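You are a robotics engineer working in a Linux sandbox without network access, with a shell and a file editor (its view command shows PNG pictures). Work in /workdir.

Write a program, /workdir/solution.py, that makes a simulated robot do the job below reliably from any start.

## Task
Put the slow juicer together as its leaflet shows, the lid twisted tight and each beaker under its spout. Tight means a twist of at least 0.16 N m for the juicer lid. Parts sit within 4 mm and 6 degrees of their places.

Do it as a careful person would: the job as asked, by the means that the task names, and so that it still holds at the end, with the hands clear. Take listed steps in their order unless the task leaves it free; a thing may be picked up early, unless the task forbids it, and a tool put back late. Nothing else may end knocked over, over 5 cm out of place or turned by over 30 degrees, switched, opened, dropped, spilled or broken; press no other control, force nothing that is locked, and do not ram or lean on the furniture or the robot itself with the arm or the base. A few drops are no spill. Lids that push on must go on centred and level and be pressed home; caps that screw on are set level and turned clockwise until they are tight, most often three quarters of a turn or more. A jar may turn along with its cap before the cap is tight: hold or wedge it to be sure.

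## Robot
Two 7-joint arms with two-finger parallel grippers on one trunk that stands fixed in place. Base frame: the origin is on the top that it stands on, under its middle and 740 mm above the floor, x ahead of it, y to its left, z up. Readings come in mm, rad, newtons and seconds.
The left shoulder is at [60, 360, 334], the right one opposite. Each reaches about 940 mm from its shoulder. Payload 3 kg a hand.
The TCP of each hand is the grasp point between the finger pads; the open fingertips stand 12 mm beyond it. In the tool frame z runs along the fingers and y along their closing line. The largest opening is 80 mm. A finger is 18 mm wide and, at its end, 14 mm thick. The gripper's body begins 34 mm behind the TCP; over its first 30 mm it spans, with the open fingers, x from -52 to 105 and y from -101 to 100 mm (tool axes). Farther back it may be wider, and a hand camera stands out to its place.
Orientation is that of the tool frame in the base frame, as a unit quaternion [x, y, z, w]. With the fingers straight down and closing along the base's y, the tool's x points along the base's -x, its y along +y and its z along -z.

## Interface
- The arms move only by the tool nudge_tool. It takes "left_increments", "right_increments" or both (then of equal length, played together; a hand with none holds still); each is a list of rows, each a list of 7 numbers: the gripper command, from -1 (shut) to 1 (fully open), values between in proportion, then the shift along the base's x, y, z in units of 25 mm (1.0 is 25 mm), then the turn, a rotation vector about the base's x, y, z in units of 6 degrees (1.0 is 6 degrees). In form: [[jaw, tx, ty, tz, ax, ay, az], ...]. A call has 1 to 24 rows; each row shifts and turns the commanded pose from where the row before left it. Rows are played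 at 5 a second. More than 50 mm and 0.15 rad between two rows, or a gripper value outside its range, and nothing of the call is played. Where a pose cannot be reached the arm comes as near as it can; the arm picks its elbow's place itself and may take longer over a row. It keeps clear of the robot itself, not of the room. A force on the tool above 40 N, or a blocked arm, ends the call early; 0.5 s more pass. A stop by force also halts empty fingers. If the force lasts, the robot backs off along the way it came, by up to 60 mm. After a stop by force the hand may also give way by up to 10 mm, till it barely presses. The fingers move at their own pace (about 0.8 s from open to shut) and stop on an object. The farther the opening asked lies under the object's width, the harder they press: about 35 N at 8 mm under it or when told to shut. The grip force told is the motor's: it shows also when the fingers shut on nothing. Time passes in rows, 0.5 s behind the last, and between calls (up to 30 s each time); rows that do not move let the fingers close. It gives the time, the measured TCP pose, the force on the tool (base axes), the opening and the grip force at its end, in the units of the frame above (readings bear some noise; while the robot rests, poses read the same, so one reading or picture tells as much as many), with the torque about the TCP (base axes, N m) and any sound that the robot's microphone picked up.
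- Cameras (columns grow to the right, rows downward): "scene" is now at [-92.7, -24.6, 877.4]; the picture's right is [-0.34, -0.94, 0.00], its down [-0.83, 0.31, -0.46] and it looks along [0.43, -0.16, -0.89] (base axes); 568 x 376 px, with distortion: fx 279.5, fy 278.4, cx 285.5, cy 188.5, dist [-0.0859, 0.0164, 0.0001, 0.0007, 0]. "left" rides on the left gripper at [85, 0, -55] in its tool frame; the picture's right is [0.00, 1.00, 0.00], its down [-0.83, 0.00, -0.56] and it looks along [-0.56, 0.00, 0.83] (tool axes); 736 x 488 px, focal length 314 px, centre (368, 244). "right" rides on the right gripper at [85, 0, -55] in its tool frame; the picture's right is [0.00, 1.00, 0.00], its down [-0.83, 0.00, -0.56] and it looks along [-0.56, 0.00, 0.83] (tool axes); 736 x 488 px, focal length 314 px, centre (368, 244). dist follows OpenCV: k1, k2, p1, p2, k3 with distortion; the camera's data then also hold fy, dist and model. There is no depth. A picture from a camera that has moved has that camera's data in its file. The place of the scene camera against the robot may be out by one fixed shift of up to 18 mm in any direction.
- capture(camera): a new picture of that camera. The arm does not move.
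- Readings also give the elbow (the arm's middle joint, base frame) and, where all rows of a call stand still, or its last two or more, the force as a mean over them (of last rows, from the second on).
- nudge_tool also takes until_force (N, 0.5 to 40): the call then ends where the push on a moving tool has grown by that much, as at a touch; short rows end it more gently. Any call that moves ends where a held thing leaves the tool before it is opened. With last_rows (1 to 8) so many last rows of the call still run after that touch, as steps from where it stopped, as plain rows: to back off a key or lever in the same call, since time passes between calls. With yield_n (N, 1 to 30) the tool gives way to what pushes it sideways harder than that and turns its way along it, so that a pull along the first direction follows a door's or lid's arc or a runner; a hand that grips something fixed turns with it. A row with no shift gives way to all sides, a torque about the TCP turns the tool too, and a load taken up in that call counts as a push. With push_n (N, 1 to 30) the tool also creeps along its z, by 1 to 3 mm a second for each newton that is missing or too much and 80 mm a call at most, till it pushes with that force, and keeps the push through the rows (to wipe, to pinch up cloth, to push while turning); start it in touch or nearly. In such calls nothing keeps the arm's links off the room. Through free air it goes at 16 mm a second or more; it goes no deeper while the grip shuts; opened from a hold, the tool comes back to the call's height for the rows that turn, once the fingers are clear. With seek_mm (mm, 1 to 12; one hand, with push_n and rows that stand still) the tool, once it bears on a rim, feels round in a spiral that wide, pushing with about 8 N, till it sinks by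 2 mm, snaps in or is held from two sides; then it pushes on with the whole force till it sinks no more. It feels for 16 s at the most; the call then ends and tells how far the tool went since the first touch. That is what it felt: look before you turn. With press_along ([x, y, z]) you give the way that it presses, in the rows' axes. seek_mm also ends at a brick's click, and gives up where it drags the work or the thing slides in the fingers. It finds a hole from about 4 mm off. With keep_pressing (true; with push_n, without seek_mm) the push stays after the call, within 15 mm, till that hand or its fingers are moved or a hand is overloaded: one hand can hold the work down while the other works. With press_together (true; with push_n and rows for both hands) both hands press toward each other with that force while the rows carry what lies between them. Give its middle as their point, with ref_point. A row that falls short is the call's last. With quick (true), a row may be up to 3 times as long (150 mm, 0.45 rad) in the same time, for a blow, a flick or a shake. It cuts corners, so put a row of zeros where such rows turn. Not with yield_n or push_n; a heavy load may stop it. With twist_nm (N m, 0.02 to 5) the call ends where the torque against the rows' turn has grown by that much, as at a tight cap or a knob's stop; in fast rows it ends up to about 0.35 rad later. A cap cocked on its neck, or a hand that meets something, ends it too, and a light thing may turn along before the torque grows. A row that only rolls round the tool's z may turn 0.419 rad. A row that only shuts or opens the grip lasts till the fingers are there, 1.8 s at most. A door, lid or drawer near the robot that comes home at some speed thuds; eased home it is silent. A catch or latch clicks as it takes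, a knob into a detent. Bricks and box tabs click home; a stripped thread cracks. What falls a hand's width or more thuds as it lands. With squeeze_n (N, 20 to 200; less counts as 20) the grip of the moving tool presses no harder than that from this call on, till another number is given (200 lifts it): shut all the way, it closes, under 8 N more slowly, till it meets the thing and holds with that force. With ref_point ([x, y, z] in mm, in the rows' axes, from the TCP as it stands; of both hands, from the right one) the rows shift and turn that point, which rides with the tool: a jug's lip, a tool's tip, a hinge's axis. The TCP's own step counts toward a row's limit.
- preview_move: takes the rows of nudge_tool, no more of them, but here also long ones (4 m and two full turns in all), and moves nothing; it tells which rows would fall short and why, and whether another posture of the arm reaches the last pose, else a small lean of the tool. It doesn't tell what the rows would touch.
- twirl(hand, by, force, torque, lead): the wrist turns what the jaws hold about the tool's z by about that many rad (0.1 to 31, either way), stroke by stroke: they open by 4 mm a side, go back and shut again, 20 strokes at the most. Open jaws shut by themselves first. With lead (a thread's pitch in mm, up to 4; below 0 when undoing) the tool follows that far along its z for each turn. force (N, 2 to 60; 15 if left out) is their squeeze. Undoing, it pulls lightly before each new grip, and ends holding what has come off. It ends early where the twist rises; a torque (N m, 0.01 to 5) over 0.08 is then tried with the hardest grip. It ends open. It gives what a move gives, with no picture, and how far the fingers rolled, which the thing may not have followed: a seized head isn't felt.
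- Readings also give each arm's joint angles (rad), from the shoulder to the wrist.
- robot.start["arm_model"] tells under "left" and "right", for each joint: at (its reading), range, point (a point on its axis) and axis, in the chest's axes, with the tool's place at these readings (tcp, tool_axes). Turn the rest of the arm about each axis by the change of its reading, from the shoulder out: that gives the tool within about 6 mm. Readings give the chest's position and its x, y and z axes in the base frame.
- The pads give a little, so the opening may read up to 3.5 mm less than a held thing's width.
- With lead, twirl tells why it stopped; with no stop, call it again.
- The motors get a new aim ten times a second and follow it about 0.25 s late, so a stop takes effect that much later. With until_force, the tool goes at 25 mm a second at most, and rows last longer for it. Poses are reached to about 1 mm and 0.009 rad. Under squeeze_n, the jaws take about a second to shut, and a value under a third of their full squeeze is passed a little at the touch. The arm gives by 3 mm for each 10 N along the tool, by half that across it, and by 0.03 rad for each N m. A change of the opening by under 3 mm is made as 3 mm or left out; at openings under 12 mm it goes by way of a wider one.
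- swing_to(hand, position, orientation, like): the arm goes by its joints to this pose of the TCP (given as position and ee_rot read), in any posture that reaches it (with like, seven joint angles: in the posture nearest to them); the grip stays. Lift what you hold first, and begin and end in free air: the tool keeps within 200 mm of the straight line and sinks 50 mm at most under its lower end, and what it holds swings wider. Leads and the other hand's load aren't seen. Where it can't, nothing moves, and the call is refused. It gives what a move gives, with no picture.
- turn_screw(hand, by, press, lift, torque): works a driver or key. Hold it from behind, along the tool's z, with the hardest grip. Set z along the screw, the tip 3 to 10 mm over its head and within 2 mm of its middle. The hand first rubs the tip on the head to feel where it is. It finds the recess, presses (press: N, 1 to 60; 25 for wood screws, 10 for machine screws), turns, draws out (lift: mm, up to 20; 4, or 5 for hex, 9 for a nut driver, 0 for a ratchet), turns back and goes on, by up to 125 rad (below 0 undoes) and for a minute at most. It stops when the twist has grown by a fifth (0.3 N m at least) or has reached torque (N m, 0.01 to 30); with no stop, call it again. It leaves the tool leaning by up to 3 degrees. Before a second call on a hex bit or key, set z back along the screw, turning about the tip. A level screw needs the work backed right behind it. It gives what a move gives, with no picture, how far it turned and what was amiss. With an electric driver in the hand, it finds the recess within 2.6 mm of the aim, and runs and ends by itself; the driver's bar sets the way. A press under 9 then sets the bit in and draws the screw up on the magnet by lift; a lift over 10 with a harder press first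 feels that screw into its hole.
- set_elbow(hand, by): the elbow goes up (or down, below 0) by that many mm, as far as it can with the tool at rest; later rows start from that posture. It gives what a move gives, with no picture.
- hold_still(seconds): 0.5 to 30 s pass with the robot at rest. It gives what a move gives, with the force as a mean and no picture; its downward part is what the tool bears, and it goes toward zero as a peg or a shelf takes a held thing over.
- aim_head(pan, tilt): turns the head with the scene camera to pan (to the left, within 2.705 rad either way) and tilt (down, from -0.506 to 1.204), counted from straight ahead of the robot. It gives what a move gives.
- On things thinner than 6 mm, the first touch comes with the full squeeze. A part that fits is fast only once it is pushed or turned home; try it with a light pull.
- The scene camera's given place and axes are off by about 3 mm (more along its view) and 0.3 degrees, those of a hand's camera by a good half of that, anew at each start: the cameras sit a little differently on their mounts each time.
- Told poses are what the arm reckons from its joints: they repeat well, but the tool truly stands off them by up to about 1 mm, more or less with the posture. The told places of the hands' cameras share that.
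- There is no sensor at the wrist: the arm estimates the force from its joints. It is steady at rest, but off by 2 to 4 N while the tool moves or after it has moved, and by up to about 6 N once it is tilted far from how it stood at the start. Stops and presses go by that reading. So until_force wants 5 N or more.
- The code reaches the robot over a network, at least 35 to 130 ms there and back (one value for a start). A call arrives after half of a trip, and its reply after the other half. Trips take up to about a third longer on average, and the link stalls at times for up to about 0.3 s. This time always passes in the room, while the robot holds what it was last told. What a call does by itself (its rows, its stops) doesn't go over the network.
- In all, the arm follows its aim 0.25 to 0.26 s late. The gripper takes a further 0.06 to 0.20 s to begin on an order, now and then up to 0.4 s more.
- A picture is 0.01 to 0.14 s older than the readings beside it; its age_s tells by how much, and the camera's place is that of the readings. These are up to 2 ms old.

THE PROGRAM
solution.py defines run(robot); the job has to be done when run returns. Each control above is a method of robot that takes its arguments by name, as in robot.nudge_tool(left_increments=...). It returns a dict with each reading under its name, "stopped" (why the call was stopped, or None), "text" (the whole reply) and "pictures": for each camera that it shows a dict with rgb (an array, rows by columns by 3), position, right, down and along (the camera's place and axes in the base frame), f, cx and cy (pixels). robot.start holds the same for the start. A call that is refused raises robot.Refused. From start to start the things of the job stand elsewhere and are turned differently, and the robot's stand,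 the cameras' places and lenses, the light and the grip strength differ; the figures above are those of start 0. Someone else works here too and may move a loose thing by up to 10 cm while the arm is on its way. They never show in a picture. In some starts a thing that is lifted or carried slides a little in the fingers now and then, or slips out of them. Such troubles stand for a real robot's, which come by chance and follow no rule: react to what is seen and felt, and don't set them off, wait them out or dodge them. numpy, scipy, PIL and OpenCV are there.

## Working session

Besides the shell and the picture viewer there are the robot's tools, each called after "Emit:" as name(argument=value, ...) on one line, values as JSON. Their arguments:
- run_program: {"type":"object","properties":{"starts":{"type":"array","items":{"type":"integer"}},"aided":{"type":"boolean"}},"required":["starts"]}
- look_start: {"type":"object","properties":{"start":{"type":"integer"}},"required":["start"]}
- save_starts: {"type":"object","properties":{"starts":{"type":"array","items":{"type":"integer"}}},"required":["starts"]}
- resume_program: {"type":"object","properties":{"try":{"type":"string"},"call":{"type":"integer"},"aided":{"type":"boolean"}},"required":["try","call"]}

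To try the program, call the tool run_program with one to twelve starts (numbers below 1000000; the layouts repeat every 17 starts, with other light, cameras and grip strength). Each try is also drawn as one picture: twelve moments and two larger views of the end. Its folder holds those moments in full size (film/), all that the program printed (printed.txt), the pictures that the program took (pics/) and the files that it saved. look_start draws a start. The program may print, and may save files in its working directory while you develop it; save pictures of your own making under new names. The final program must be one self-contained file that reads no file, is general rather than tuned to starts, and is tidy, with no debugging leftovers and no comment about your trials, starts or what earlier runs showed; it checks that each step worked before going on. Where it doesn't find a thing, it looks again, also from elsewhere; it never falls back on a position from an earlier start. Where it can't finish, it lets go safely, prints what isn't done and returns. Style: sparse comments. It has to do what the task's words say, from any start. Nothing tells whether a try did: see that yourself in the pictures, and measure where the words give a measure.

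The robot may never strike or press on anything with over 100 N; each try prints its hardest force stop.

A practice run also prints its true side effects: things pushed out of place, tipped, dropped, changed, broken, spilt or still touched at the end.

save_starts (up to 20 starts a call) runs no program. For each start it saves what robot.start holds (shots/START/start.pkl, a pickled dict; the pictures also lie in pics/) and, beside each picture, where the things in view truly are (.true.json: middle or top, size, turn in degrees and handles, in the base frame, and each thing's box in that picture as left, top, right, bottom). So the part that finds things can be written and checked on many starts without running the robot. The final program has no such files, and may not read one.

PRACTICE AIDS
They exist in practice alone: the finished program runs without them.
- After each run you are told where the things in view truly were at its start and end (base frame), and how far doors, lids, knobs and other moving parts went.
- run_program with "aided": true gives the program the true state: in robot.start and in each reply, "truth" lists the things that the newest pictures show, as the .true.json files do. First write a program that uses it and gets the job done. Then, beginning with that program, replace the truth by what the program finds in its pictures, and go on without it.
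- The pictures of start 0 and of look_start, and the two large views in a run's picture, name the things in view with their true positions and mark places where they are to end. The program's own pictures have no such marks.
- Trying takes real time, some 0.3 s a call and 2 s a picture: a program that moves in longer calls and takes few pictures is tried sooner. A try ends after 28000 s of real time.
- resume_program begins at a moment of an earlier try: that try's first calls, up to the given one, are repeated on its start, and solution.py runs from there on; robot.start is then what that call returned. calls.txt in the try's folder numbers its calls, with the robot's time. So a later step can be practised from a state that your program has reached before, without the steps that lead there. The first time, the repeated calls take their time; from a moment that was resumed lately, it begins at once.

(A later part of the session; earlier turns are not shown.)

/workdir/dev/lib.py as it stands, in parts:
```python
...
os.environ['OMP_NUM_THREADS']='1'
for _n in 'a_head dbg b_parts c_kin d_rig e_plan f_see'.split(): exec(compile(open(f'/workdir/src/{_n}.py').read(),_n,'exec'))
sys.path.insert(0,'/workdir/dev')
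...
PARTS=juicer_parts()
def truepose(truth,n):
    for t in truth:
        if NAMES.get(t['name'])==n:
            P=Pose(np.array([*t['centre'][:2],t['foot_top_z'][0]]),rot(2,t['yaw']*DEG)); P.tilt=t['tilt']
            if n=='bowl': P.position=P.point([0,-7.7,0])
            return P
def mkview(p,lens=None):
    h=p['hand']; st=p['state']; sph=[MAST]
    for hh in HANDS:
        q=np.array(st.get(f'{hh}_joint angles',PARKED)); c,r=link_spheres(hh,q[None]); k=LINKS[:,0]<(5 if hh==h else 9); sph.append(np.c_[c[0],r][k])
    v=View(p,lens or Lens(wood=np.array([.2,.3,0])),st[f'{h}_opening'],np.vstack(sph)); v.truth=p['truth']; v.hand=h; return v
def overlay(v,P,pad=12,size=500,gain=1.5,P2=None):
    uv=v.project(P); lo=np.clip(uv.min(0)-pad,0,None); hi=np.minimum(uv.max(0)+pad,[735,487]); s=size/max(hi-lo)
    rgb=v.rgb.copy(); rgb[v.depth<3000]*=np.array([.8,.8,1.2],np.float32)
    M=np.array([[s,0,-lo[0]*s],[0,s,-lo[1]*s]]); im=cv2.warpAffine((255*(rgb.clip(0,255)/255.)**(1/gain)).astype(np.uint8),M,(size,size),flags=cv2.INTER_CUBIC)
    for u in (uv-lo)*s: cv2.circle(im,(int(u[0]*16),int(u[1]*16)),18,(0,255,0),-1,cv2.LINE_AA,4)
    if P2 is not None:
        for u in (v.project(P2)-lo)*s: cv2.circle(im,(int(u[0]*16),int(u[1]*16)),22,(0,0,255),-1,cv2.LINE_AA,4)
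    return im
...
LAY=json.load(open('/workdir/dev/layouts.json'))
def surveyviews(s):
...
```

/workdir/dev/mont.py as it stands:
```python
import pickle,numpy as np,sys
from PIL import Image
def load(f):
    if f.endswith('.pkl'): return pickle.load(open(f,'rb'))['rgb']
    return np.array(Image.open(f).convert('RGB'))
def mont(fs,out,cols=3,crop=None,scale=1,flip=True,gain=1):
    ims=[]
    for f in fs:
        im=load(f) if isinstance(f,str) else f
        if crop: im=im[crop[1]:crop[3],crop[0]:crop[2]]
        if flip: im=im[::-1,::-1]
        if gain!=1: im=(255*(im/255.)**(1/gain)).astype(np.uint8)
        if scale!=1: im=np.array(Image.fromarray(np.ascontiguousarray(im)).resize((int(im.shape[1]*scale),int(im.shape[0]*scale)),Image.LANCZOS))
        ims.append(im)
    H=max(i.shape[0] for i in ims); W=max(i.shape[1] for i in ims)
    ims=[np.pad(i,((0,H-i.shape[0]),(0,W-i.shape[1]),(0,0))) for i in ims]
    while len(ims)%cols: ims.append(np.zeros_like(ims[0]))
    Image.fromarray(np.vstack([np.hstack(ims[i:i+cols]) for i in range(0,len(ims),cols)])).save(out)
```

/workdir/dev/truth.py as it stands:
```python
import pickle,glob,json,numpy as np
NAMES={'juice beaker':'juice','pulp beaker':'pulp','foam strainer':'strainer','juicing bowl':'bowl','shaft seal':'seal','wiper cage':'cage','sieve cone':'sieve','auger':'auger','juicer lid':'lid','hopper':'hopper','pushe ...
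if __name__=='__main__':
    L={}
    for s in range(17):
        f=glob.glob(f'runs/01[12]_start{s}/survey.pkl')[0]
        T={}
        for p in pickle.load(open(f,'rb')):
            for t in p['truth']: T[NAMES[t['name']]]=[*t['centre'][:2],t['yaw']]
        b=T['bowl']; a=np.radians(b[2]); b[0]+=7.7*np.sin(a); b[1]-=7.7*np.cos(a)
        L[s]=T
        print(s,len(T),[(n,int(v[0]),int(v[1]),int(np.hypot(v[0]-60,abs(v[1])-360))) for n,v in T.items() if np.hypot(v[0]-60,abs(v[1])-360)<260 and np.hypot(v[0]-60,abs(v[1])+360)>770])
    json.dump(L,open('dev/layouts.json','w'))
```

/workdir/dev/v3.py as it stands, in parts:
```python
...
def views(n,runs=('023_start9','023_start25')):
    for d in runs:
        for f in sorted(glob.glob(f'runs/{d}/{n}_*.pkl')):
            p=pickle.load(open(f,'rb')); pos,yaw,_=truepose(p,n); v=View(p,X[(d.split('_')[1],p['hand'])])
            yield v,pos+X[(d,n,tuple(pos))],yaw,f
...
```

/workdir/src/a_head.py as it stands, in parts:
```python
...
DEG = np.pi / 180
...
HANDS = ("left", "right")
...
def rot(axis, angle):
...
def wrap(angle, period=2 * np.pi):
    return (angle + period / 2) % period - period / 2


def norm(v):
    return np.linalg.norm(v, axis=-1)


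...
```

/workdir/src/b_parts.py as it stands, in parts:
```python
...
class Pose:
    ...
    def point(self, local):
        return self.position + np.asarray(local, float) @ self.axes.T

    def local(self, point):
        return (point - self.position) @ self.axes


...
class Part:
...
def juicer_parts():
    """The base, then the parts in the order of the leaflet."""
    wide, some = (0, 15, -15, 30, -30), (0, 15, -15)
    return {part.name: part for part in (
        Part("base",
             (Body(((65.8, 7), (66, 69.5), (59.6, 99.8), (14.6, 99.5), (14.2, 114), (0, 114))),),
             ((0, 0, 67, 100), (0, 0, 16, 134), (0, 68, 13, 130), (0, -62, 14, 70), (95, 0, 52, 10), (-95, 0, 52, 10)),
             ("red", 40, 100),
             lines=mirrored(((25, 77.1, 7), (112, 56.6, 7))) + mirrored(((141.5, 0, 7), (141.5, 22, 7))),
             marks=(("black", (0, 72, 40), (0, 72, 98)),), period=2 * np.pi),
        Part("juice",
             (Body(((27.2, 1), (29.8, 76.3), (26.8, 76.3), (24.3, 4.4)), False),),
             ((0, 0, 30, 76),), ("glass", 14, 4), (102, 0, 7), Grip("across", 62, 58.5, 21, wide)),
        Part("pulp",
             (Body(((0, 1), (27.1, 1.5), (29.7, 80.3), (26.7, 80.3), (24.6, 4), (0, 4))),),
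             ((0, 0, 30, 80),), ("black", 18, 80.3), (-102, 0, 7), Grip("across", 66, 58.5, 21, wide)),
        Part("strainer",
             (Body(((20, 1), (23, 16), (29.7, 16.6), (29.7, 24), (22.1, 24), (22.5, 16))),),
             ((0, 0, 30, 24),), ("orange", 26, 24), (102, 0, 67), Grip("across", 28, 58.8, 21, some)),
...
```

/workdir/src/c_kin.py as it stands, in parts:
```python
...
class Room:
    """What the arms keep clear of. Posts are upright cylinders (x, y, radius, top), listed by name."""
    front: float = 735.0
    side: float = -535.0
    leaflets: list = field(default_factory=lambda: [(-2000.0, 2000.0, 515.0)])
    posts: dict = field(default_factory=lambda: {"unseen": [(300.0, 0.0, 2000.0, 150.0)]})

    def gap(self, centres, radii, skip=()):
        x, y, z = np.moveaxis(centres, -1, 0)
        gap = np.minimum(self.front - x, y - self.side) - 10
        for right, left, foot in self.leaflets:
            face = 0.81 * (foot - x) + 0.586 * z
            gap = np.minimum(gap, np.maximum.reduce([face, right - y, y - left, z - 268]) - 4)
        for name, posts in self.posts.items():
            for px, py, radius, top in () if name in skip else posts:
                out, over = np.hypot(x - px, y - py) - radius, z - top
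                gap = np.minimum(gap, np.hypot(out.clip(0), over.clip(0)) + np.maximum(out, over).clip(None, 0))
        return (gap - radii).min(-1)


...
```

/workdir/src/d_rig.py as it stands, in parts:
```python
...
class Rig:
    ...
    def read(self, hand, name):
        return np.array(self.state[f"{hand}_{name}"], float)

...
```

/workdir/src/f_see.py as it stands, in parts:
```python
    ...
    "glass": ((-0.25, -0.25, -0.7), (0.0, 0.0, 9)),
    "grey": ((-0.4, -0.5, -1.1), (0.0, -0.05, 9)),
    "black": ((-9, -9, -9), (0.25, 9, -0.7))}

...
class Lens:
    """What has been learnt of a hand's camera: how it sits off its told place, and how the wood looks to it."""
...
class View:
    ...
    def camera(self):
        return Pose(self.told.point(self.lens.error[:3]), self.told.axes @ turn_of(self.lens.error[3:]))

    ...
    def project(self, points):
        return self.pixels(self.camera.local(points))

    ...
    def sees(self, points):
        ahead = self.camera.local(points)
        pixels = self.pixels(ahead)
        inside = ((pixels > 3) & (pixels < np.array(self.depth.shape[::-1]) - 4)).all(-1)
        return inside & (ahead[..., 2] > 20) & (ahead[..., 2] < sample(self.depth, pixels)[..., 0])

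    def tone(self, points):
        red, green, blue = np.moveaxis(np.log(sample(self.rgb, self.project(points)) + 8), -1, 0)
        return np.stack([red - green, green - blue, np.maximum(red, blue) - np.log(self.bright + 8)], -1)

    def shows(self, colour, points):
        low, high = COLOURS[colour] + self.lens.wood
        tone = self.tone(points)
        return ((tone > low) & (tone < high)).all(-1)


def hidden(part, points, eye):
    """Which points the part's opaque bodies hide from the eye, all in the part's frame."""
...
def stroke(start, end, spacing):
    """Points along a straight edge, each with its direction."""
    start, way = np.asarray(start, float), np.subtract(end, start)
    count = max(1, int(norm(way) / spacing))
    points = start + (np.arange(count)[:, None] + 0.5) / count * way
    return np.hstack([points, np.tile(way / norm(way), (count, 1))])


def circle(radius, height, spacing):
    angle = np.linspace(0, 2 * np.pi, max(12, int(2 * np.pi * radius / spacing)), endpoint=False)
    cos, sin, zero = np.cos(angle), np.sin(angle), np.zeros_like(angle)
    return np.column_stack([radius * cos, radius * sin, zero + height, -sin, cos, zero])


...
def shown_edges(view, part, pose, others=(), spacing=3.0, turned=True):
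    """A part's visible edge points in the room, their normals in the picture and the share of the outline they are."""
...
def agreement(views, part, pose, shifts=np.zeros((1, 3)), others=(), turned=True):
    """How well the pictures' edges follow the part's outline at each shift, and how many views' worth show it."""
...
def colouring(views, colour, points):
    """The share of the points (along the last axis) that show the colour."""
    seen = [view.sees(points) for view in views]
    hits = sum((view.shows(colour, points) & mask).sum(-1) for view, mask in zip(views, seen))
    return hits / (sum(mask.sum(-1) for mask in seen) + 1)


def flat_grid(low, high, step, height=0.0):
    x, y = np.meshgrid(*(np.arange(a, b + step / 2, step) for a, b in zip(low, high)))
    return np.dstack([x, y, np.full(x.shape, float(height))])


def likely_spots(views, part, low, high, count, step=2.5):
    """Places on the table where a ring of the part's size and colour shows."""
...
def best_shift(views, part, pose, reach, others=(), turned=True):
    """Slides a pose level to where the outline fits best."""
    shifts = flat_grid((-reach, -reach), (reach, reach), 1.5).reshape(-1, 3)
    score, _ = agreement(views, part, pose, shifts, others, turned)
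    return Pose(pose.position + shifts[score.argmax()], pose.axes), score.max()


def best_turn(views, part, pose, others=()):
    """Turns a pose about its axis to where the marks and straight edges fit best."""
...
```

```bash
cd /workdir && cat > src/g_find.py <<'E'


# ---------------------------------------------------------------- finding

LEAFLET = Part("leaflet", (), ((0, 0, 210, 265),), None, period=2 * np.pi,
               lines=(((-95, -210, 2), (-95, 210, 2)), ((95, -210, 264), (95, 210, 264)),
                      ((-95, -210, 2), (95, -210, 264)), ((-95, 210, 2), (95, 210, 264))))
TABLE_WIDTH = 1220.0


def learn_wood(views):
    grid = flat_grid((100, -500), (500, 400), 8)
    views[0].lens.wood = np.median(np.vstack([view.tone(grid)[view.sees(grid)] for view in views]), 0) * (1, 1, 0)


def measure_room(views, room):
    """Finds the walls, where the wood ends, and the leaflet."""
    grid = flat_grid((100, -1000), (900, 800), 4)
    x, y = grid[0, :, 0], grid[:, 0, 1]
    wood = np.any([view.shows("wood", grid) & view.sees(grid) for view in views], 0)
    across = ndimage.uniform_filter1d(wood[:, x < 500].mean(1), int(TABLE_WIDTH / 4), mode="constant")
    room.side = y[across.argmax()] - TABLE_WIDTH / 2
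    room.edge = room.side + TABLE_WIDTH
    on_table = (y > room.side) & (y < room.edge)
    room.front = x[np.cumsum(wood[on_table].mean(0) - 0.3).argmax()]
    bare = ndimage.uniform_filter1d(wood[:, (x > room.front - 170) & (x < room.front - 60)].mean(1) + ~on_table, 105)
    spot = np.array([room.front - 115, y[bare.argmin()], 0])
    pose, _ = max((best_shift(views, LEAFLET, Pose(spot, rot(2, yaw * DEG)), 24) for yaw in range(-3, 4)),
                  key=lambda found: found[1])
    right, left = pose.point(LEAFLET.lines[0])
    room.leaflets = [(right[1] - 6, left[1] + 6, min(right[0], left[0])), (room.edge, 3000.0, room.front - 215)]


def merit(views, part, pose, others=()):
    """Near 1 where a part stands plainly at that pose, under 0.25 where it doesn't."""
    colour, radius, height = part.patch
    tint = colouring(views, colour, pose.point(circle(radius, height, 3)[:, :3]))
    return agreement(views, part, pose, others=others, turned=False)[0][0] * (0.4 + tint)


def overlaps(part, pose, other, other_pose):
    return norm((pose.position - other_pose.position)[:2]) < 0.8 * (part.posts[0][2] + other.posts[0][2])


def identify(views, parts, low, high, standing):
    """Poses on the table for those of the parts that show between low and high, beside what is known to stand."""
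    offers = []
    for part in parts:
        for spot in likely_spots(views, part, low, high, 7):
            pose, _ = best_shift(views, part, Pose(spot), 7.5, standing, turned=False)
            offers.append((merit(views, part, pose, standing), part, pose))
    found, taken = {}, [(part, part.pose) for part in standing]
    for score, part, pose in sorted(offers, key=lambda offer: -offer[0] * offer[1].posts[0][2] ** 0.3):
        if score > 0.3 and part not in found and not any(overlaps(part, pose, *other) for other in taken):
            found[part] = best_turn(views, part, pose, standing) if part.period else pose
            taken.append((part, pose))
    return found
E
sed -i "s/a_head dbg b_parts c_kin d_rig e_plan f_see/a_head dbg b_parts c_kin d_rig e_plan f_see g_find/" dev/lib.py
sed -i "s/^    side: float = -535.0/    side: float = -535.0\n    edge: float = 685.0/" src/c_kin.py
cat > dev/v7.py <<'E'
exec(open('dev/lib.py').read())
ba=pickle.load(open('dev/ba.pkl','rb'))
for s in map(int,sys.argv[1:]):
    vs,lenses,T=surveyviews(s); t0=time.time(); txt=''
    room=Room(); measure_room(vs,room); t1=time.time()
    F=identify(vs,list(PARTS.values()),(-40,room.side),(room.front,room.edge),[])
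    for p in PARTS.values(): p.pose=F.get(p)
    t2=time.time()
    ps=list(F); poses=fit(vs,ps,[F[p] for p in ps],others=ps,lenses=list(lenses.values()))
    errs=[]
    for p,q in zip(ps,poses):
        d=norm((q.position-T[p.name].position)[:2]); errs.append(d); dy=wrap(q.yaw-T[p.name].yaw,p.period)/DEG if p.period else 0
        m=merit(vs,p,q,[o for o in ps if o is not p])
        if d>1.5 or abs(dy)>1.5 or m<.45: txt+=f' {p.name} d{d:.1f} y{dy:.1f} m{m:.2f}'
    L=LAY[str(s)]['leaflet']
    print(s,f'{t1-t0:.0f}/{t2-t1:.0f}/{time.time()-t2:.0f}s',room.front,room.side,'leaf',np.round([np.mean(room.leaflets[0][:2])-L[1],room.leaflets[0][2]-L[0]+96]),'missing',[n for n,p in PARTS.items() if p not in F],'med %.1f'%np.median(errs),txt,flush=True)
    if s==9:
        for h in HANDS: print(lenses[h].error*[1,1,1,57.3,57.3,57.3],ba[('start9',h)]*[1,1,1,57.3,57.3,57.3])
E
(python dev/v7.py 0 1 2 3 4 5 6 7 8 > /tmp/a.txt 2>&1 & python dev/v7.py 9 10 11 12 13 14 15 16 > /tmp/b.txt 2>&1; wait); cat /tmp/a.txt /tmp/b.txt
```

```text
0 0/8/3s 744.0 -794.0 leaf [-2.  0.] missing [] med 0.6  pusher d1.7 y0.0 m0.93 auger d1.8 y0.0 m0.59
1 0/10/3s 748.0 -546.0 leaf [ 0. -9.] missing [] med 0.9  lid d1.7 y0.0 m0.84 pusher d1.8 y0.0 m0.99
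2 0/10/3s 744.0 -594.0 leaf [2. 0.] missing [] med 0.6 
3 0/9/3s 744.0 -690.0 leaf [ 4. -4.] missing [] med 1.1 
4 0/9/3s 744.0 -694.0 leaf [2. 0.] missing [] med 0.5 
5 0/9/2s 744.0 -542.0 leaf [ 8. -2.] missing [] med 1.2  base d0.8 y-179.9 m0.99 cage d1.5 y-0.1 m0.89 pulp d1.9 y0.0 m1.00 bowl d1.8 y0.2 m0.78 juice d4.8 y0.0 m0.57
6 0/9/2s 748.0 -790.0 leaf [ 1. -3.] missing [] med 0.9  pusher d1.7 y0.0 m0.90 cage d1.9 y-3.1 m0.78 auger d0.9 y0.0 m0.41
7 0/9/3s 744.0 -794.0 leaf [-4.  0.] missing [] med 0.9  bowl d1.5 y-0.0 m0.82
8 0/8/2s 744.0 -694.0 leaf [3. 0.] missing [] med 0.8 
9 0/9/2s 740.0 -594.0 leaf [ 2. -1.] missing [] med 0.6 
[ 0.5   0.83 -2.53 -0.11  0.08 -0.04] [-0.28  1.07 -1.88 -0.06  0.16  0.05]
[-0.97 -0.14 -0.3  -0.16 -0.02 -0.09] [-1.55 -0.57 -0.2  -0.21 -0.02  0.01]
10 0/9/3s 748.0 -794.0 leaf [-0.  1.] missing [] med 1.7  seal d2.2 y0.0 m1.29 pulp d1.6 y0.0 m0.97 strainer d2.0 y0.0 m1.13 cage d1.7 y0.6 m0.89 pusher d1.8 y0.0 m0.68 sieve d2.2 y0.0 m0.63 juice d1.8 y0.0 m0.53
11 0/9/3s 748.0 -794.0 leaf [-8. -1.] missing [] med 0.7  lid d2.0 y0.0 m0.88 hopper d4.0 y0.0 m0.83 sieve d3.4 y0.0 m0.86 pusher d3.2 y0.0 m0.86 auger d2.8 y0.0 m0.81
12 0/10/3s 748.0 -798.0 leaf [-6. -5.] missing [] med 1.0 
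13 0/10/3s 744.0 -794.0 leaf [-3. -4.] missing [] med 1.1  base d0.4 y-71.2 m0.84 strainer d1.8 y0.0 m1.08 seal d1.6 y0.0 m1.15
14 0/9/2s 748.0 -594.0 leaf [-3. -4.] missing [] med 0.6  bowl d0.3 y-4.1 m0.80
15 0/9/3s 748.0 -794.0 leaf [-4.  1.] missing [] med 0.7 
16 0/9/3s 748.0 -694.0 leaf [3. 1.] missing [] med 0.8  lid d1.6 y0.0 m0.88 hopper d1.8 y0.0 m0.84 auger d0.9 y0.0 m0.44
```

```bash
cd /workdir && ls runs/023_start9 runs/018_start9 | head -130 | tr '\n' ' '; cat > dev/v8.py <<'E'
exec(open('dev/lib.py').read())
ims=[]
for f in sorted(glob.glob('runs/023_start19/base_*.pkl'))[:6]:
    p=pickle.load(open(f,'rb')); v=mkview(p); P=truepose(p['truth'],'base'); b=PARTS['base']
    pts,_,_=shown_edges(v,b,P,spacing=5)
    ims.append(overlay(v,pts,size=520,gain=1.8,P2=P.point(stroke((0,72,40),(0,72,98),5)[:,:3])))
cv2.imwrite('/tmp/s.png',np.vstack([np.hstack(ims[:3]),np.hstack(ims[3:6])])[...,::-1] if len(ims)>5 else np.hstack(ims)[...,::-1])
E
python dev/v8.py
```

```text
runs/018_start9: auger_around.pkl auger_done.pkl auger_held.pkl auger_hover.pkl auger_over.pkl auger_set.pkl bowl_around.pkl bowl_done.pkl bowl_held.pkl bowl_hover.pkl bowl_over.pkl bowl_set.pkl cage_around.pkl cage_done.pkl cage_held.pkl cage_hover.pkl cage_over.pkl cage_set.pkl calls.txt debug.txt film film.png hopper_around.pkl hopper_done.pkl hopper_held.pkl hopper_hover.pkl hopper_over.pkl hopper_set.pkl juice_around.pkl juice_done.pkl juice_held.pkl juice_hover.pkl juice_over.pkl juice_set.pkl lid_around.pkl lid_done.pkl lid_held.pkl lid_hover.pkl lid_over.pkl lid_set.pkl pics printed.txt pulp_around.pkl pulp_done.pkl pulp_held.pkl pulp_hover.pkl pulp_over.pkl pulp_set.pkl pusher_around.pkl pusher_done.pkl pusher_held.pkl pusher_hover.pkl pusher_over.pkl pusher_set.pkl seal_around.pkl seal_done.pkl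 seal_held.pkl seal_hover.pkl seal_over.pkl seal_set.pkl sieve_around.pkl sieve_done.pkl sieve_held.pkl sieve_hover.pkl sieve_over.pkl sieve_set.pkl solution.py strainer_around.pkl strainer_done.pkl strainer_held.pkl strainer_hover.pkl strainer_over.pkl strainer_set.pkl  runs/023_start9: auger_right0.pkl base_left0.pkl base_left1.pkl base_left10.pkl base_left11.pkl base_left2.pkl base_left3.pkl base_left4.pkl base_left5.pkl base_left6.pkl base_left7.pkl base_left8.pkl base_left9.pkl base_right0.pkl base_right1.pkl base_right10.pkl base_right11.pkl base_right2.pkl base_right3.pkl base_right4.pkl base_right5.pkl base_right6.pkl base_right7.pkl base_right8.pkl base_right9.pkl bowl_left0.pkl bowl_left1.pkl bowl_left2.pkl bowl_left3.pkl bowl_left4.pkl bowl_left5.pkl cage_left0.pkl cage_left1.pkl cage_left2.pkl cage_left3.pkl cage_left4.pkl cage_left5.pkl calls.txt debug.txt film film.png hopper_right0.pkl hopper_right1.pkl hopper_right2.pkl hopper_right3.pkl hopper_right4.pkl hopper_right5.pkl juice_left0.pkl juice_left1.pkl juice_left2.pkl juice_left3.pkl juice_left4.pkl juice_left5.pkl lid_right0.pkl 
```

View /tmp/s.png

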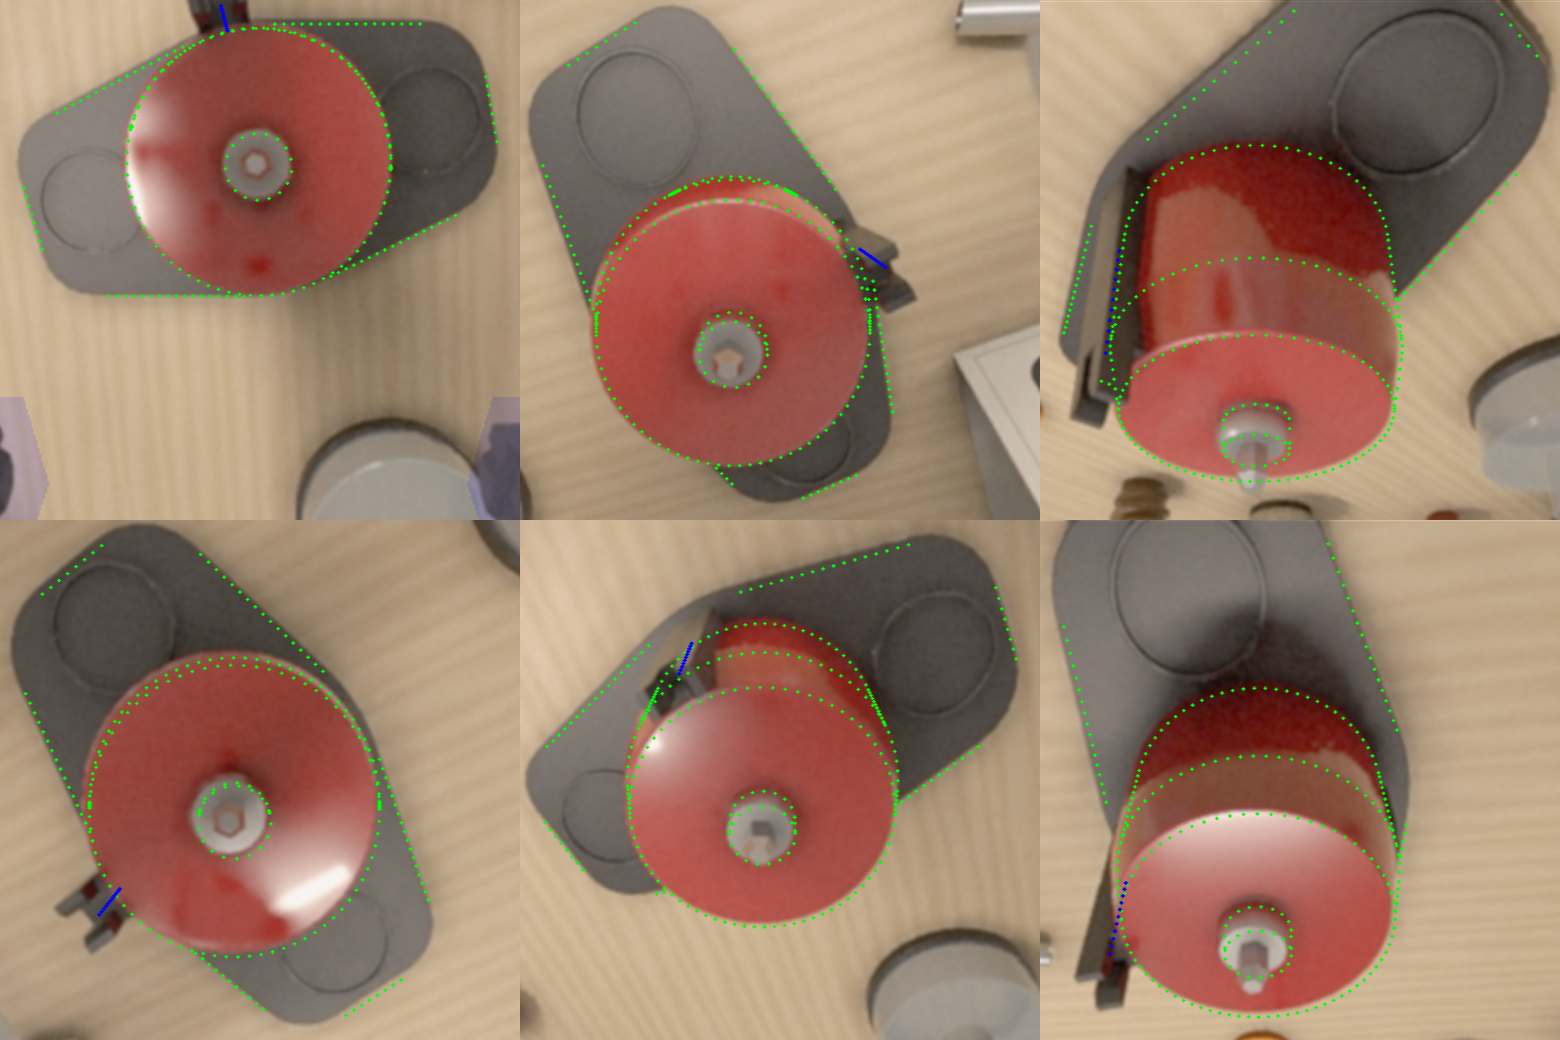

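```bash
cd /workdir && python - <<'E'
s=open('src/b_parts.py').read()
s=s.replace('''             marks=(("black", (0, 72, 40), (0, 72, 98)),), period=2 * np.pi),''','''             marks=(("grey", (-135, 0, 7), (-95, 0, 7)), ("grey", (135, 0, 7), (95, 0, 7)), ("grey", (0, 71, 60), (0, 71, 100)),
                    ("grey", (8, 73, 95), (8, 73, 120)), ("grey", (-8, 73, 95), (-8, 73, 120))), period=2 * np.pi),''')
open('src/b_parts.py','w').write(s)
s=open('src/f_see.py').read()
s=s.replace('''"grey": ((-0.4, -0.5, -1.1), (0.0, -0.05, 9)),''','''"grey": ((-9, -9, -9), (0.08, -0.06, 9)),''')
open('src/f_see.py','w').write(s)
E
cat > dev/v9.py <<'E'
exec(open('dev/lib.py').read())
def scores(views,part,pose):
    turns = pose.axes @ rot(2, np.arange(0, part.period, 3 * DEG))
    score = np.zeros(len(turns))
    for colour, start, end in part.marks:
        points = pose.position + stroke(start, end, 2.0)[:, :3] @ turns.transpose(0, 2, 1)
        score += colouring(views, colour, points) / len(part.marks)
    e=np.array([2 * agreement(views, part, Pose(pose.position, axes))[0][0] for axes in turns])
    t=score+e; ang=wrap(np.arange(len(t))*3*DEG,part.period)/DEG; far=np.abs(ang)>12
    k=np.where(far,t,-9).argmax(); j=np.where(~far,t,-9).argmax()
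    return f'{part.name} {ang[j]:.0f}:{score[j]:.2f}+{e[j]:.2f} v {ang[k]:.0f}:{score[k]:.2f}+{e[k]:.2f}'
for s in map(int,sys.argv[1:]):
    vs,lenses,T=surveyviews(s)
    print(s,[scores(vs,PARTS[n],T[n]) for n in ('base','bowl','cage')],flush=True)
E
(python dev/v9.py 0 1 2 3 4 5 6 7 8 > /tmp/a.txt 2>&1 & python dev/v9.py 9 10 11 12 13 14 15 16 > /tmp/b.txt 2>&1; wait); cat /tmp/a.txt /tmp/b.txt
```

```text
0 ['base 0:0.49+1.48 v -180:0.45+1.48', 'bowl 0:0.73+1.01 v 15:0.15+0.84', 'cage 0:0.80+1.15 v -90:0.00+1.14']
1 ['base 0:0.60+1.27 v -180:0.41+1.27', 'bowl 0:0.69+0.86 v -177:0.03+0.84', 'cage 0:0.78+0.97 v -90:0.00+0.98']
2 ['base 0:0.63+1.44 v -180:0.42+1.44', 'bowl 0:0.83+0.99 v -177:0.05+0.96', 'cage 0:0.39+1.14 v -90:0.00+1.14']
3 ['base 0:0.62+1.13 v -15:0.63+1.01', 'bowl 0:0.80+0.71 v -12:0.17+0.59', 'cage 0:0.36+0.90 v -90:0.00+0.89']
4 ['base 0:0.49+1.44 v -180:0.36+1.44', 'bowl 0:0.80+0.94 v 102:0.26+0.80', 'cage 0:0.90+1.13 v -90:0.00+1.13']
5 ['base 0:0.66+1.05 v -180:0.76+1.05', 'bowl 3:0.81+0.52 v -12:0.09+0.50', 'cage 0:0.50+0.94 v -90:0.00+0.94']
6 ['base 0:0.70+1.05 v -180:0.50+1.05', 'bowl -3:0.71+0.86 v -12:0.16+0.72', 'cage 0:0.40+0.89 v 87:0.00+0.92']
7 ['base 0:0.50+1.28 v -180:0.41+1.28', 'bowl 0:0.55+0.59 v 15:0.11+0.57', 'cage 0:0.65+0.93 v -90:0.00+0.94']
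8 ['base 0:0.56+1.30 v -180:0.46+1.30', 'bowl 0:0.77+0.81 v -12:0.21+0.63', 'cage 0:0.81+0.94 v -90:0.00+0.94']
9 ['base 0:0.41+1.33 v -180:0.46+1.33', 'bowl 0:0.64+0.87 v -177:0.00+0.84', 'cage 0:0.59+1.11 v -90:0.00+1.11']
10 ['base -3:0.57+1.13 v -12:0.52+1.01', 'bowl 0:0.70+0.85 v 15:0.15+0.71', 'cage 0:0.52+0.93 v -90:0.00+0.93']
11 ['base 0:0.66+1.05 v -15:0.67+0.93', 'bowl -3:0.81+0.86 v 177:0.12+0.85', 'cage 0:0.54+0.95 v -15:0.05+0.91']
12 ['base 3:0.59+1.11 v -177:0.54+1.11', 'bowl 0:0.71+0.80 v 15:0.13+0.69', 'cage 0:0.28+1.01 v -90:0.00+1.01']
13 ['base 0:0.66+1.21 v -180:0.65+1.21', 'bowl -3:0.69+0.85 v -180:0.01+0.85', 'cage 0:0.53+0.92 v -90:0.00+0.92']
14 ['base 0:0.36+1.40 v -180:0.44+1.40', 'bowl -3:0.73+0.92 v -180:0.01+0.91', 'cage 0:0.42+1.19 v -90:0.00+1.19']
15 ['base 0:0.60+1.29 v -165:0.62+1.14', 'bowl 0:0.67+0.85 v -12:0.19+0.72', 'cage 0:0.87+0.98 v 12:0.08+0.94']
16 ['base 0:0.61+1.31 v -180:0.41+1.31', 'bowl -3:0.81+0.73 v -12:0.16+0.63', 'cage 0:0.85+0.95 v 12:0.06+0.91']
```

```bash
cd /workdir && cat > dev/v10.py <<'E'
exec(open('dev/lib.py').read())
ba=pickle.load(open('dev/ba.pkl','rb'))
rows=[]
b=PARTS['base']
V=[]
for st in (9,19,25):
  for f in sorted(glob.glob(f'runs/023_start{st}/base_*.pkl'))[::2]:
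    p=pickle.load(open(f,'rb')); v=mkview(p,Lens(ba[(f'start{st}',p['hand'])],np.array([.2,.3,0]))); P=truepose(p['truth'],'base'); P=fit([v],[b],[P])[0]; v.tensor=v.edges=None; V.append((v,P))
def comp(fn,u,w):
    U,W=np.meshgrid(u,w); G=np.stack(fn(U,W),-1); acc=[]
    for v,P in V:
        pts=P.point(G); ok=v.sees(pts)&~hidden(b,G.reshape(-1,3),P.local(v.camera.position)).reshape(U.shape)
        t=v.tone(pts); d=((t[...,2]<-.6)&(t[...,0]<.55)).astype(float); d[~ok]=np.nan; acc.append(d)
    m=np.nan_to_num(np.nanmean(acc,0)); im=cv2.resize((m**3*255).astype(np.uint8),None,fx=8,fy=8,interpolation=cv2.INTER_NEAREST); im=cv2.applyColorMap(im,cv2.COLORMAP_INFERNO)
    for i,x in enumerate(u):
        if x%10==0: cv2.line(im,(i*8+4,0),(i*8+4,999),(0,255,0)); cv2.putText(im,str(int(x)),(i*8+6,12),0,.4,(255,255,255))
    for i,x in enumerate(w):
        if x%10==0: cv2.line(im,(0,i*8+4),(999,i*8+4),(0,255,0)); cv2.putText(im,str(int(x)),(0,i*8),0,.4,(255,255,255))
    return im
z=np.arange(135,55,-1.)
ims=[comp(lambda u,w:(u,0*u+72,w),np.arange(-22,23.),z),comp(lambda u,w:(0*u+8,u,w),np.arange(55,95.),z),comp(lambda u,w:(0*u,u,w),np.arange(55,95.),z),comp(lambda u,w:(u,0*u-72,w),np.arange(-22,23.),z)]
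cv2.imwrite('/tmp/s.png',np.hstack(ims))
E
python dev/v10.py 2>&1 | grep -v -i warn
```

```text
  m=np.nan_to_num(np.nanmean(acc,0)); im=cv2.resize((m**3*255).astype(np.uint8),None,fx=8,fy=8,interpolation=cv2.INTER_NEAREST); im=cv2.applyColorMap(im,cv2.COLORMAP_INFERNO)
```

View /tmp/s.png

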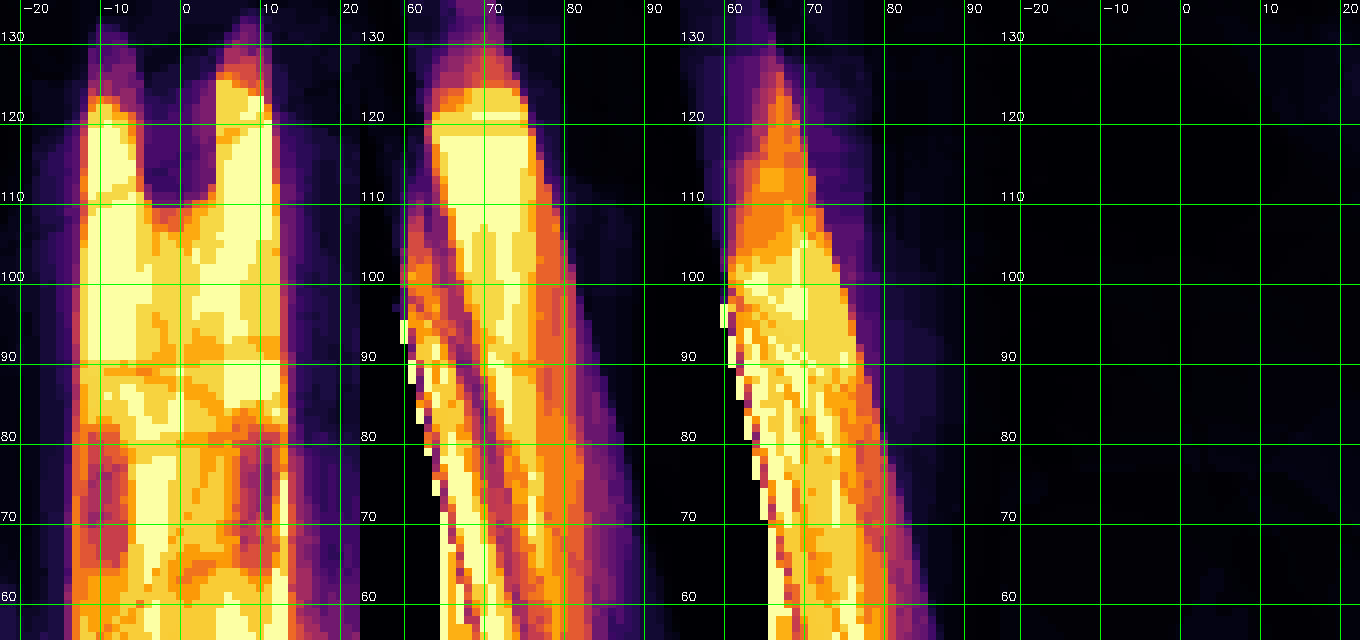

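```bash
cd /workdir && python - <<'E'
s=open('src/b_parts.py').read()
a=s.index('             marks=(("grey", (-135'); b=s.index('        Part("juice"')
s=s[:a]+'''             marks=tuple(("black", *line) for x in (1, -1)
                         for line in (((8 * x, 70, 104), (8 * x, 70, 119)), ((95 * x, 0, 7), (135 * x, 0, 7)))),
             period=2 * np.pi),
'''+s[b:]
s=s.replace("(0, 68, 13, 130), (0, -62, 14, 70), ","(0, 69, 13, 123), ")
open('src/b_parts.py','w').write(s)
s=open('src/f_see.py').read()
s=s.replace('''"black": ((-9, -9, -9), (0.25, 9, -0.7))''','''"black": ((-9, -9, -9), (0.5, 9, -0.6))''')
open('src/f_see.py','w').write(s)
E
sed -i "s/for n in ('base','bowl','cage')/for n in ('base',)/" dev/v9.py
(python dev/v9.py 0 1 2 3 4 5 6 7 8 > /tmp/a.txt 2>&1 & python dev/v9.py 9 10 11 12 13 14 15 16 > /tmp/b.txt 2>&1; wait); cat /tmp/a.txt /tmp/b.txt; grep -n "base" runs/018_start9/printed.txt | head -3; python - <<'E'
import pickle
p=pickle.load(open('/workdir/runs/018_start9/lid_held.pkl','rb')); print(p.keys(), p['state'].keys()); print([t for t in p['truth'] if 'base' in t['name'] or 'lid' in t['name']])
E
```

```text
0 ['base 0:0.89+1.48 v -12:0.77+1.27']
1 ['base 0:0.89+1.27 v -15:0.70+1.13']
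2 ['base 0:0.87+1.44 v 15:0.76+1.30']
3 ['base 0:0.92+1.13 v -15:0.76+1.01']
4 ['base 0:0.82+1.44 v -12:0.70+1.31']
5 ['base 0:0.86+1.05 v -180:0.71+1.05']
6 ['base 0:0.88+1.05 v -12:0.65+0.94']
7 ['base 0:0.84+1.28 v -12:0.74+1.14']
8 ['base 0:0.80+1.30 v -12:0.74+1.19']
9 ['base 0:0.82+1.33 v 15:0.68+1.20']
10 ['base 0:0.88+1.16 v -12:0.79+1.01']
11 ['base 3:0.92+1.02 v -12:0.81+0.93']
12 ['base 0:0.88+1.14 v -15:0.77+1.01']
13 ['base 0:0.91+1.21 v 177:0.72+1.15']
14 ['base 0:0.82+1.40 v -12:0.72+1.26']
15 ['base 0:0.90+1.29 v -12:0.84+1.14']
16 ['base 0:0.83+1.31 v 15:0.66+1.18']
dict_keys(['position', 'right', 'down', 'along', 'f', 'cx', 'cy', 'age_s', 'rgb', 'truth', 'hand', 'state']) dict_keys(['left_position', 'left_ee_rot', 'left_force', 'left_torque', 'left_opening', 'left_grasp_force', 'left_joint angles', 'left_elbow', "left joints allow a turn about the tool's z of"])
[{'name': 'juicer base', 'centre': [372.0, 15.0, 67.0], 'size': [284.0, 164.0, 134.0], 'yaw': -90.0, 'tilt': 0, 'foot_top_z': [0.0, 134.0]}, {'name': 'juicer lid', 'centre': [600.0, -24.0, 146.0], 'size': [124.0, 124.0, 92.0], 'yaw': 73.0, 'tilt': 0, 'foot_top_z': [100.0, 192.0]}]
```

```bash
cd /workdir && cat > dev/v11.py <<'E'
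exec(open('dev/lib.py').read())
ba=pickle.load(open('dev/ba.pkl','rb'))
rng=np.random.default_rng(1)
HELD=(3,3,2,.04,.04,.2); SEATED=(3,3,3,.03,.03,.2)
ims=[]
names=list(PARTS)[1:]
for n in names:
    txt=n; part=PARTS[n]
    for r in ('hover','around','held','over','done'):
        p=pickle.load(open(f'runs/018_start9/{n}_{r}.pkl','rb')); v=mkview(p,Lens(ba[('start9',p['hand'])],np.array([.2,.3,0])))
        for q in PARTS.values(): q.pose=truepose(p['truth'],q.name)
        others=[q for q in PARTS.values() if q.pose is not None]
        for m in ([n] if r!='over' else ['base'])+(['base'] if r=='done' else []):
            T=PARTS[m].pose
            if T is None: txt+=f' | {r} none'; continue
            o=[q for q in others if q.name!=m]
            P=Pose(T.position+np.r_[rng.normal(0,2,2),0],T.axes)
            P,a=best_shift([v],PARTS[m],P,6,o)
            P=fit([v],[PARTS[m]],[P],LEVEL if r in('hover','around') or m=='base' else HELD,o)[0]
            sh=shown_edges(v,PARTS[m],P,o)[2]
            txt+=f' | {r[:2]}{"B" if m=="base" else ""} {np.round(P.position-T.position,1)[:2 if r in("hover","around") or m=="base" else 3]} a{agreement([v],PARTS[m],P,others=o)[0][0]:.2f} s{sh:.1f}'+(f' l{P.lean/DEG:.1f}' if P.lean>.003 else '')
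        if r=='over':
            im=v.rgb.copy()
            for m,c in (('base',(0,255,0)),(n,(0,255,255))):
                if PARTS[m].pose is None: continue
                for u in v.project(shown_edges(v,PARTS[m],PARTS[m].pose,[q for q in others if q.name!=m],5)[0]): cv2.circle(im,(int(u[0]),int(u[1])),1,c,-1)
            ims.append(im.clip(0,255).astype(np.uint8)[:,168:568])
    print(txt.replace('  ',' '))
ims.append(ims[0]*0)
cv2.imwrite('/tmp/s.png',np.vstack([np.hstack(ims[i:i+4]) for i in (0,4,8)])[...,::-1])
E
python dev/v11.py
```

```text
juice | ho [-0.2 -1.1] a0.48 s1.0 | ar [-0.3 -0.8] a0.48 s1.0 | he [-0. -0.6 0.2] a0.36 s0.8 | ovB [ 0.3 -1.3] a0.45 s0.8 | do [ 0.5 -0.9 0.3] a0.66 s1.0 | doB [ 0.4 -0.7] a0.55 s1.0
pulp | ho [0.5 0. ] a0.68 s1.0 | ar [0.5 0.2] a0.48 s1.0 | he [5.5 3.1 0.1] a0.45 s0.8 | ovB [-0.6 -0.4] a0.68 s0.5 | do [ 0. -0.1 0.2] a0.71 s1.0 | doB [-0.6 0.8] a0.67 s0.9
strainer | ho [-0.1 0.3] a0.73 s1.0 | ar [0. 0.3] a0.70 s1.0 | he [ 0.3 0.6 -0.6] a0.69 s0.9 l0.5 | ovB [ 0.6 -0.5] a0.59 s0.6 | do [ 0.3 -0.1 0.3] a0.72 s1.0 l0.2 | doB [0.4 0. ] a0.68 s0.9
bowl | ho [-0.2 -0.5] a0.57 s1.0 | ar [-0.9 -0.5] a0.45 s0.8 | he [-0.1 0.1 0.6] a0.41 s0.7 l0.3 | ovB [-0.4 -0.2] a0.46 s0.9 | do [-0.4 -1. -0.8] a0.59 s1.0 l0.4 | doB [-0.4 -0.5] a0.58 s0.9
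seal | ho [-0.  0.1] a0.88 s1.0 | ar [-0.1 0.1] a0.77 s1.0 | he [ 0.4 -0.9 -0.7] a0.57 s0.8 l0.2 | ovB [0.5 0.3] a0.51 s0.9 | do [0.7 0.1 0. ] a0.75 s0.9 | doB [0.5 0.3] a0.54 s0.9
cage | ho [ 0.2 -0. ] a0.70 s1.0 | ar [ 0.1 -0.1] a0.65 s0.8 | he [-0.1 0.2 -0.1] a0.65 s0.9 l0.2 | ovB [0.5 0.2] a0.61 s0.8 | do [-0.2 0.2 0.2] a0.69 s1.0 | doB [0.5 0. ] a0.62 s0.8
sieve | ho [-0.2 0.1] a0.62 s1.0 | ar [-0.2 -0.2] a0.59 s0.8 | he [-0.1 -0.3 -0.4] a0.66 s0.7 l0.3 | ovB [ 0.1 -0.4] a0.48 s0.7 | do [-0.4 -0.4 -0.6] a0.57 s0.9 | doB [-0. -0.4] a0.54 s0.7
auger | ho [-0.2 -0.1] a0.52 s1.0 | ar [-0.  0.1] a0.59 s1.0 | he [-0.9 -0.3 -0. ] a0.48 s0.7 l0.2 | ovB [ 0.1 -0.9] a0.56 s0.4 | do [ 0.7 -0.7 0.8] a0.57 s1.0 l0.2 | doB [ 1. -5.4] a0.32 s0.4
lid | ho [-0.4 -0.4] a0.65 s1.0 | ar [-0.6 -0.6] a0.50 s1.0 | he [ 0.3 0.2 -0.3] a0.54 s0.8 l0.4 | ovB [-0.3 -0.5] a0.65 s0.5 | do [ 0.2 -0.1 -1. ] a0.63 s1.0 | doB [-0.1 -0.6] a0.67 s0.5
hopper | ho [ 0.1 -0.6] a0.59 s1.0 | ar [ 0.4 -0.4] a0.55 s0.4 | he [-0. -0.6 -0.3] a0.61 s0.6 | ovB [ 0.1 -0.5] a0.46 s0.3 | do [ 0.  0.2 -0.6] a0.54 s1.0 l0.2 | doB [ 0.4 -0.1] a0.50 s0.4
pusher | ho [-0.2 -0.3] a0.69 s1.0 | ar [-0.1 -0.4] a0.59 s0.9 | he [ 0.2 -0.7 0.1] a0.66 s0.8 l0.7 | ovB [-9.8 -6.4] a0.00 s0.1 | do [ 0.5 -0.4 1. ] a0.74 s0.8 l0.4 | doB [-6.7 -4.9] a0.00 s0.1
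```

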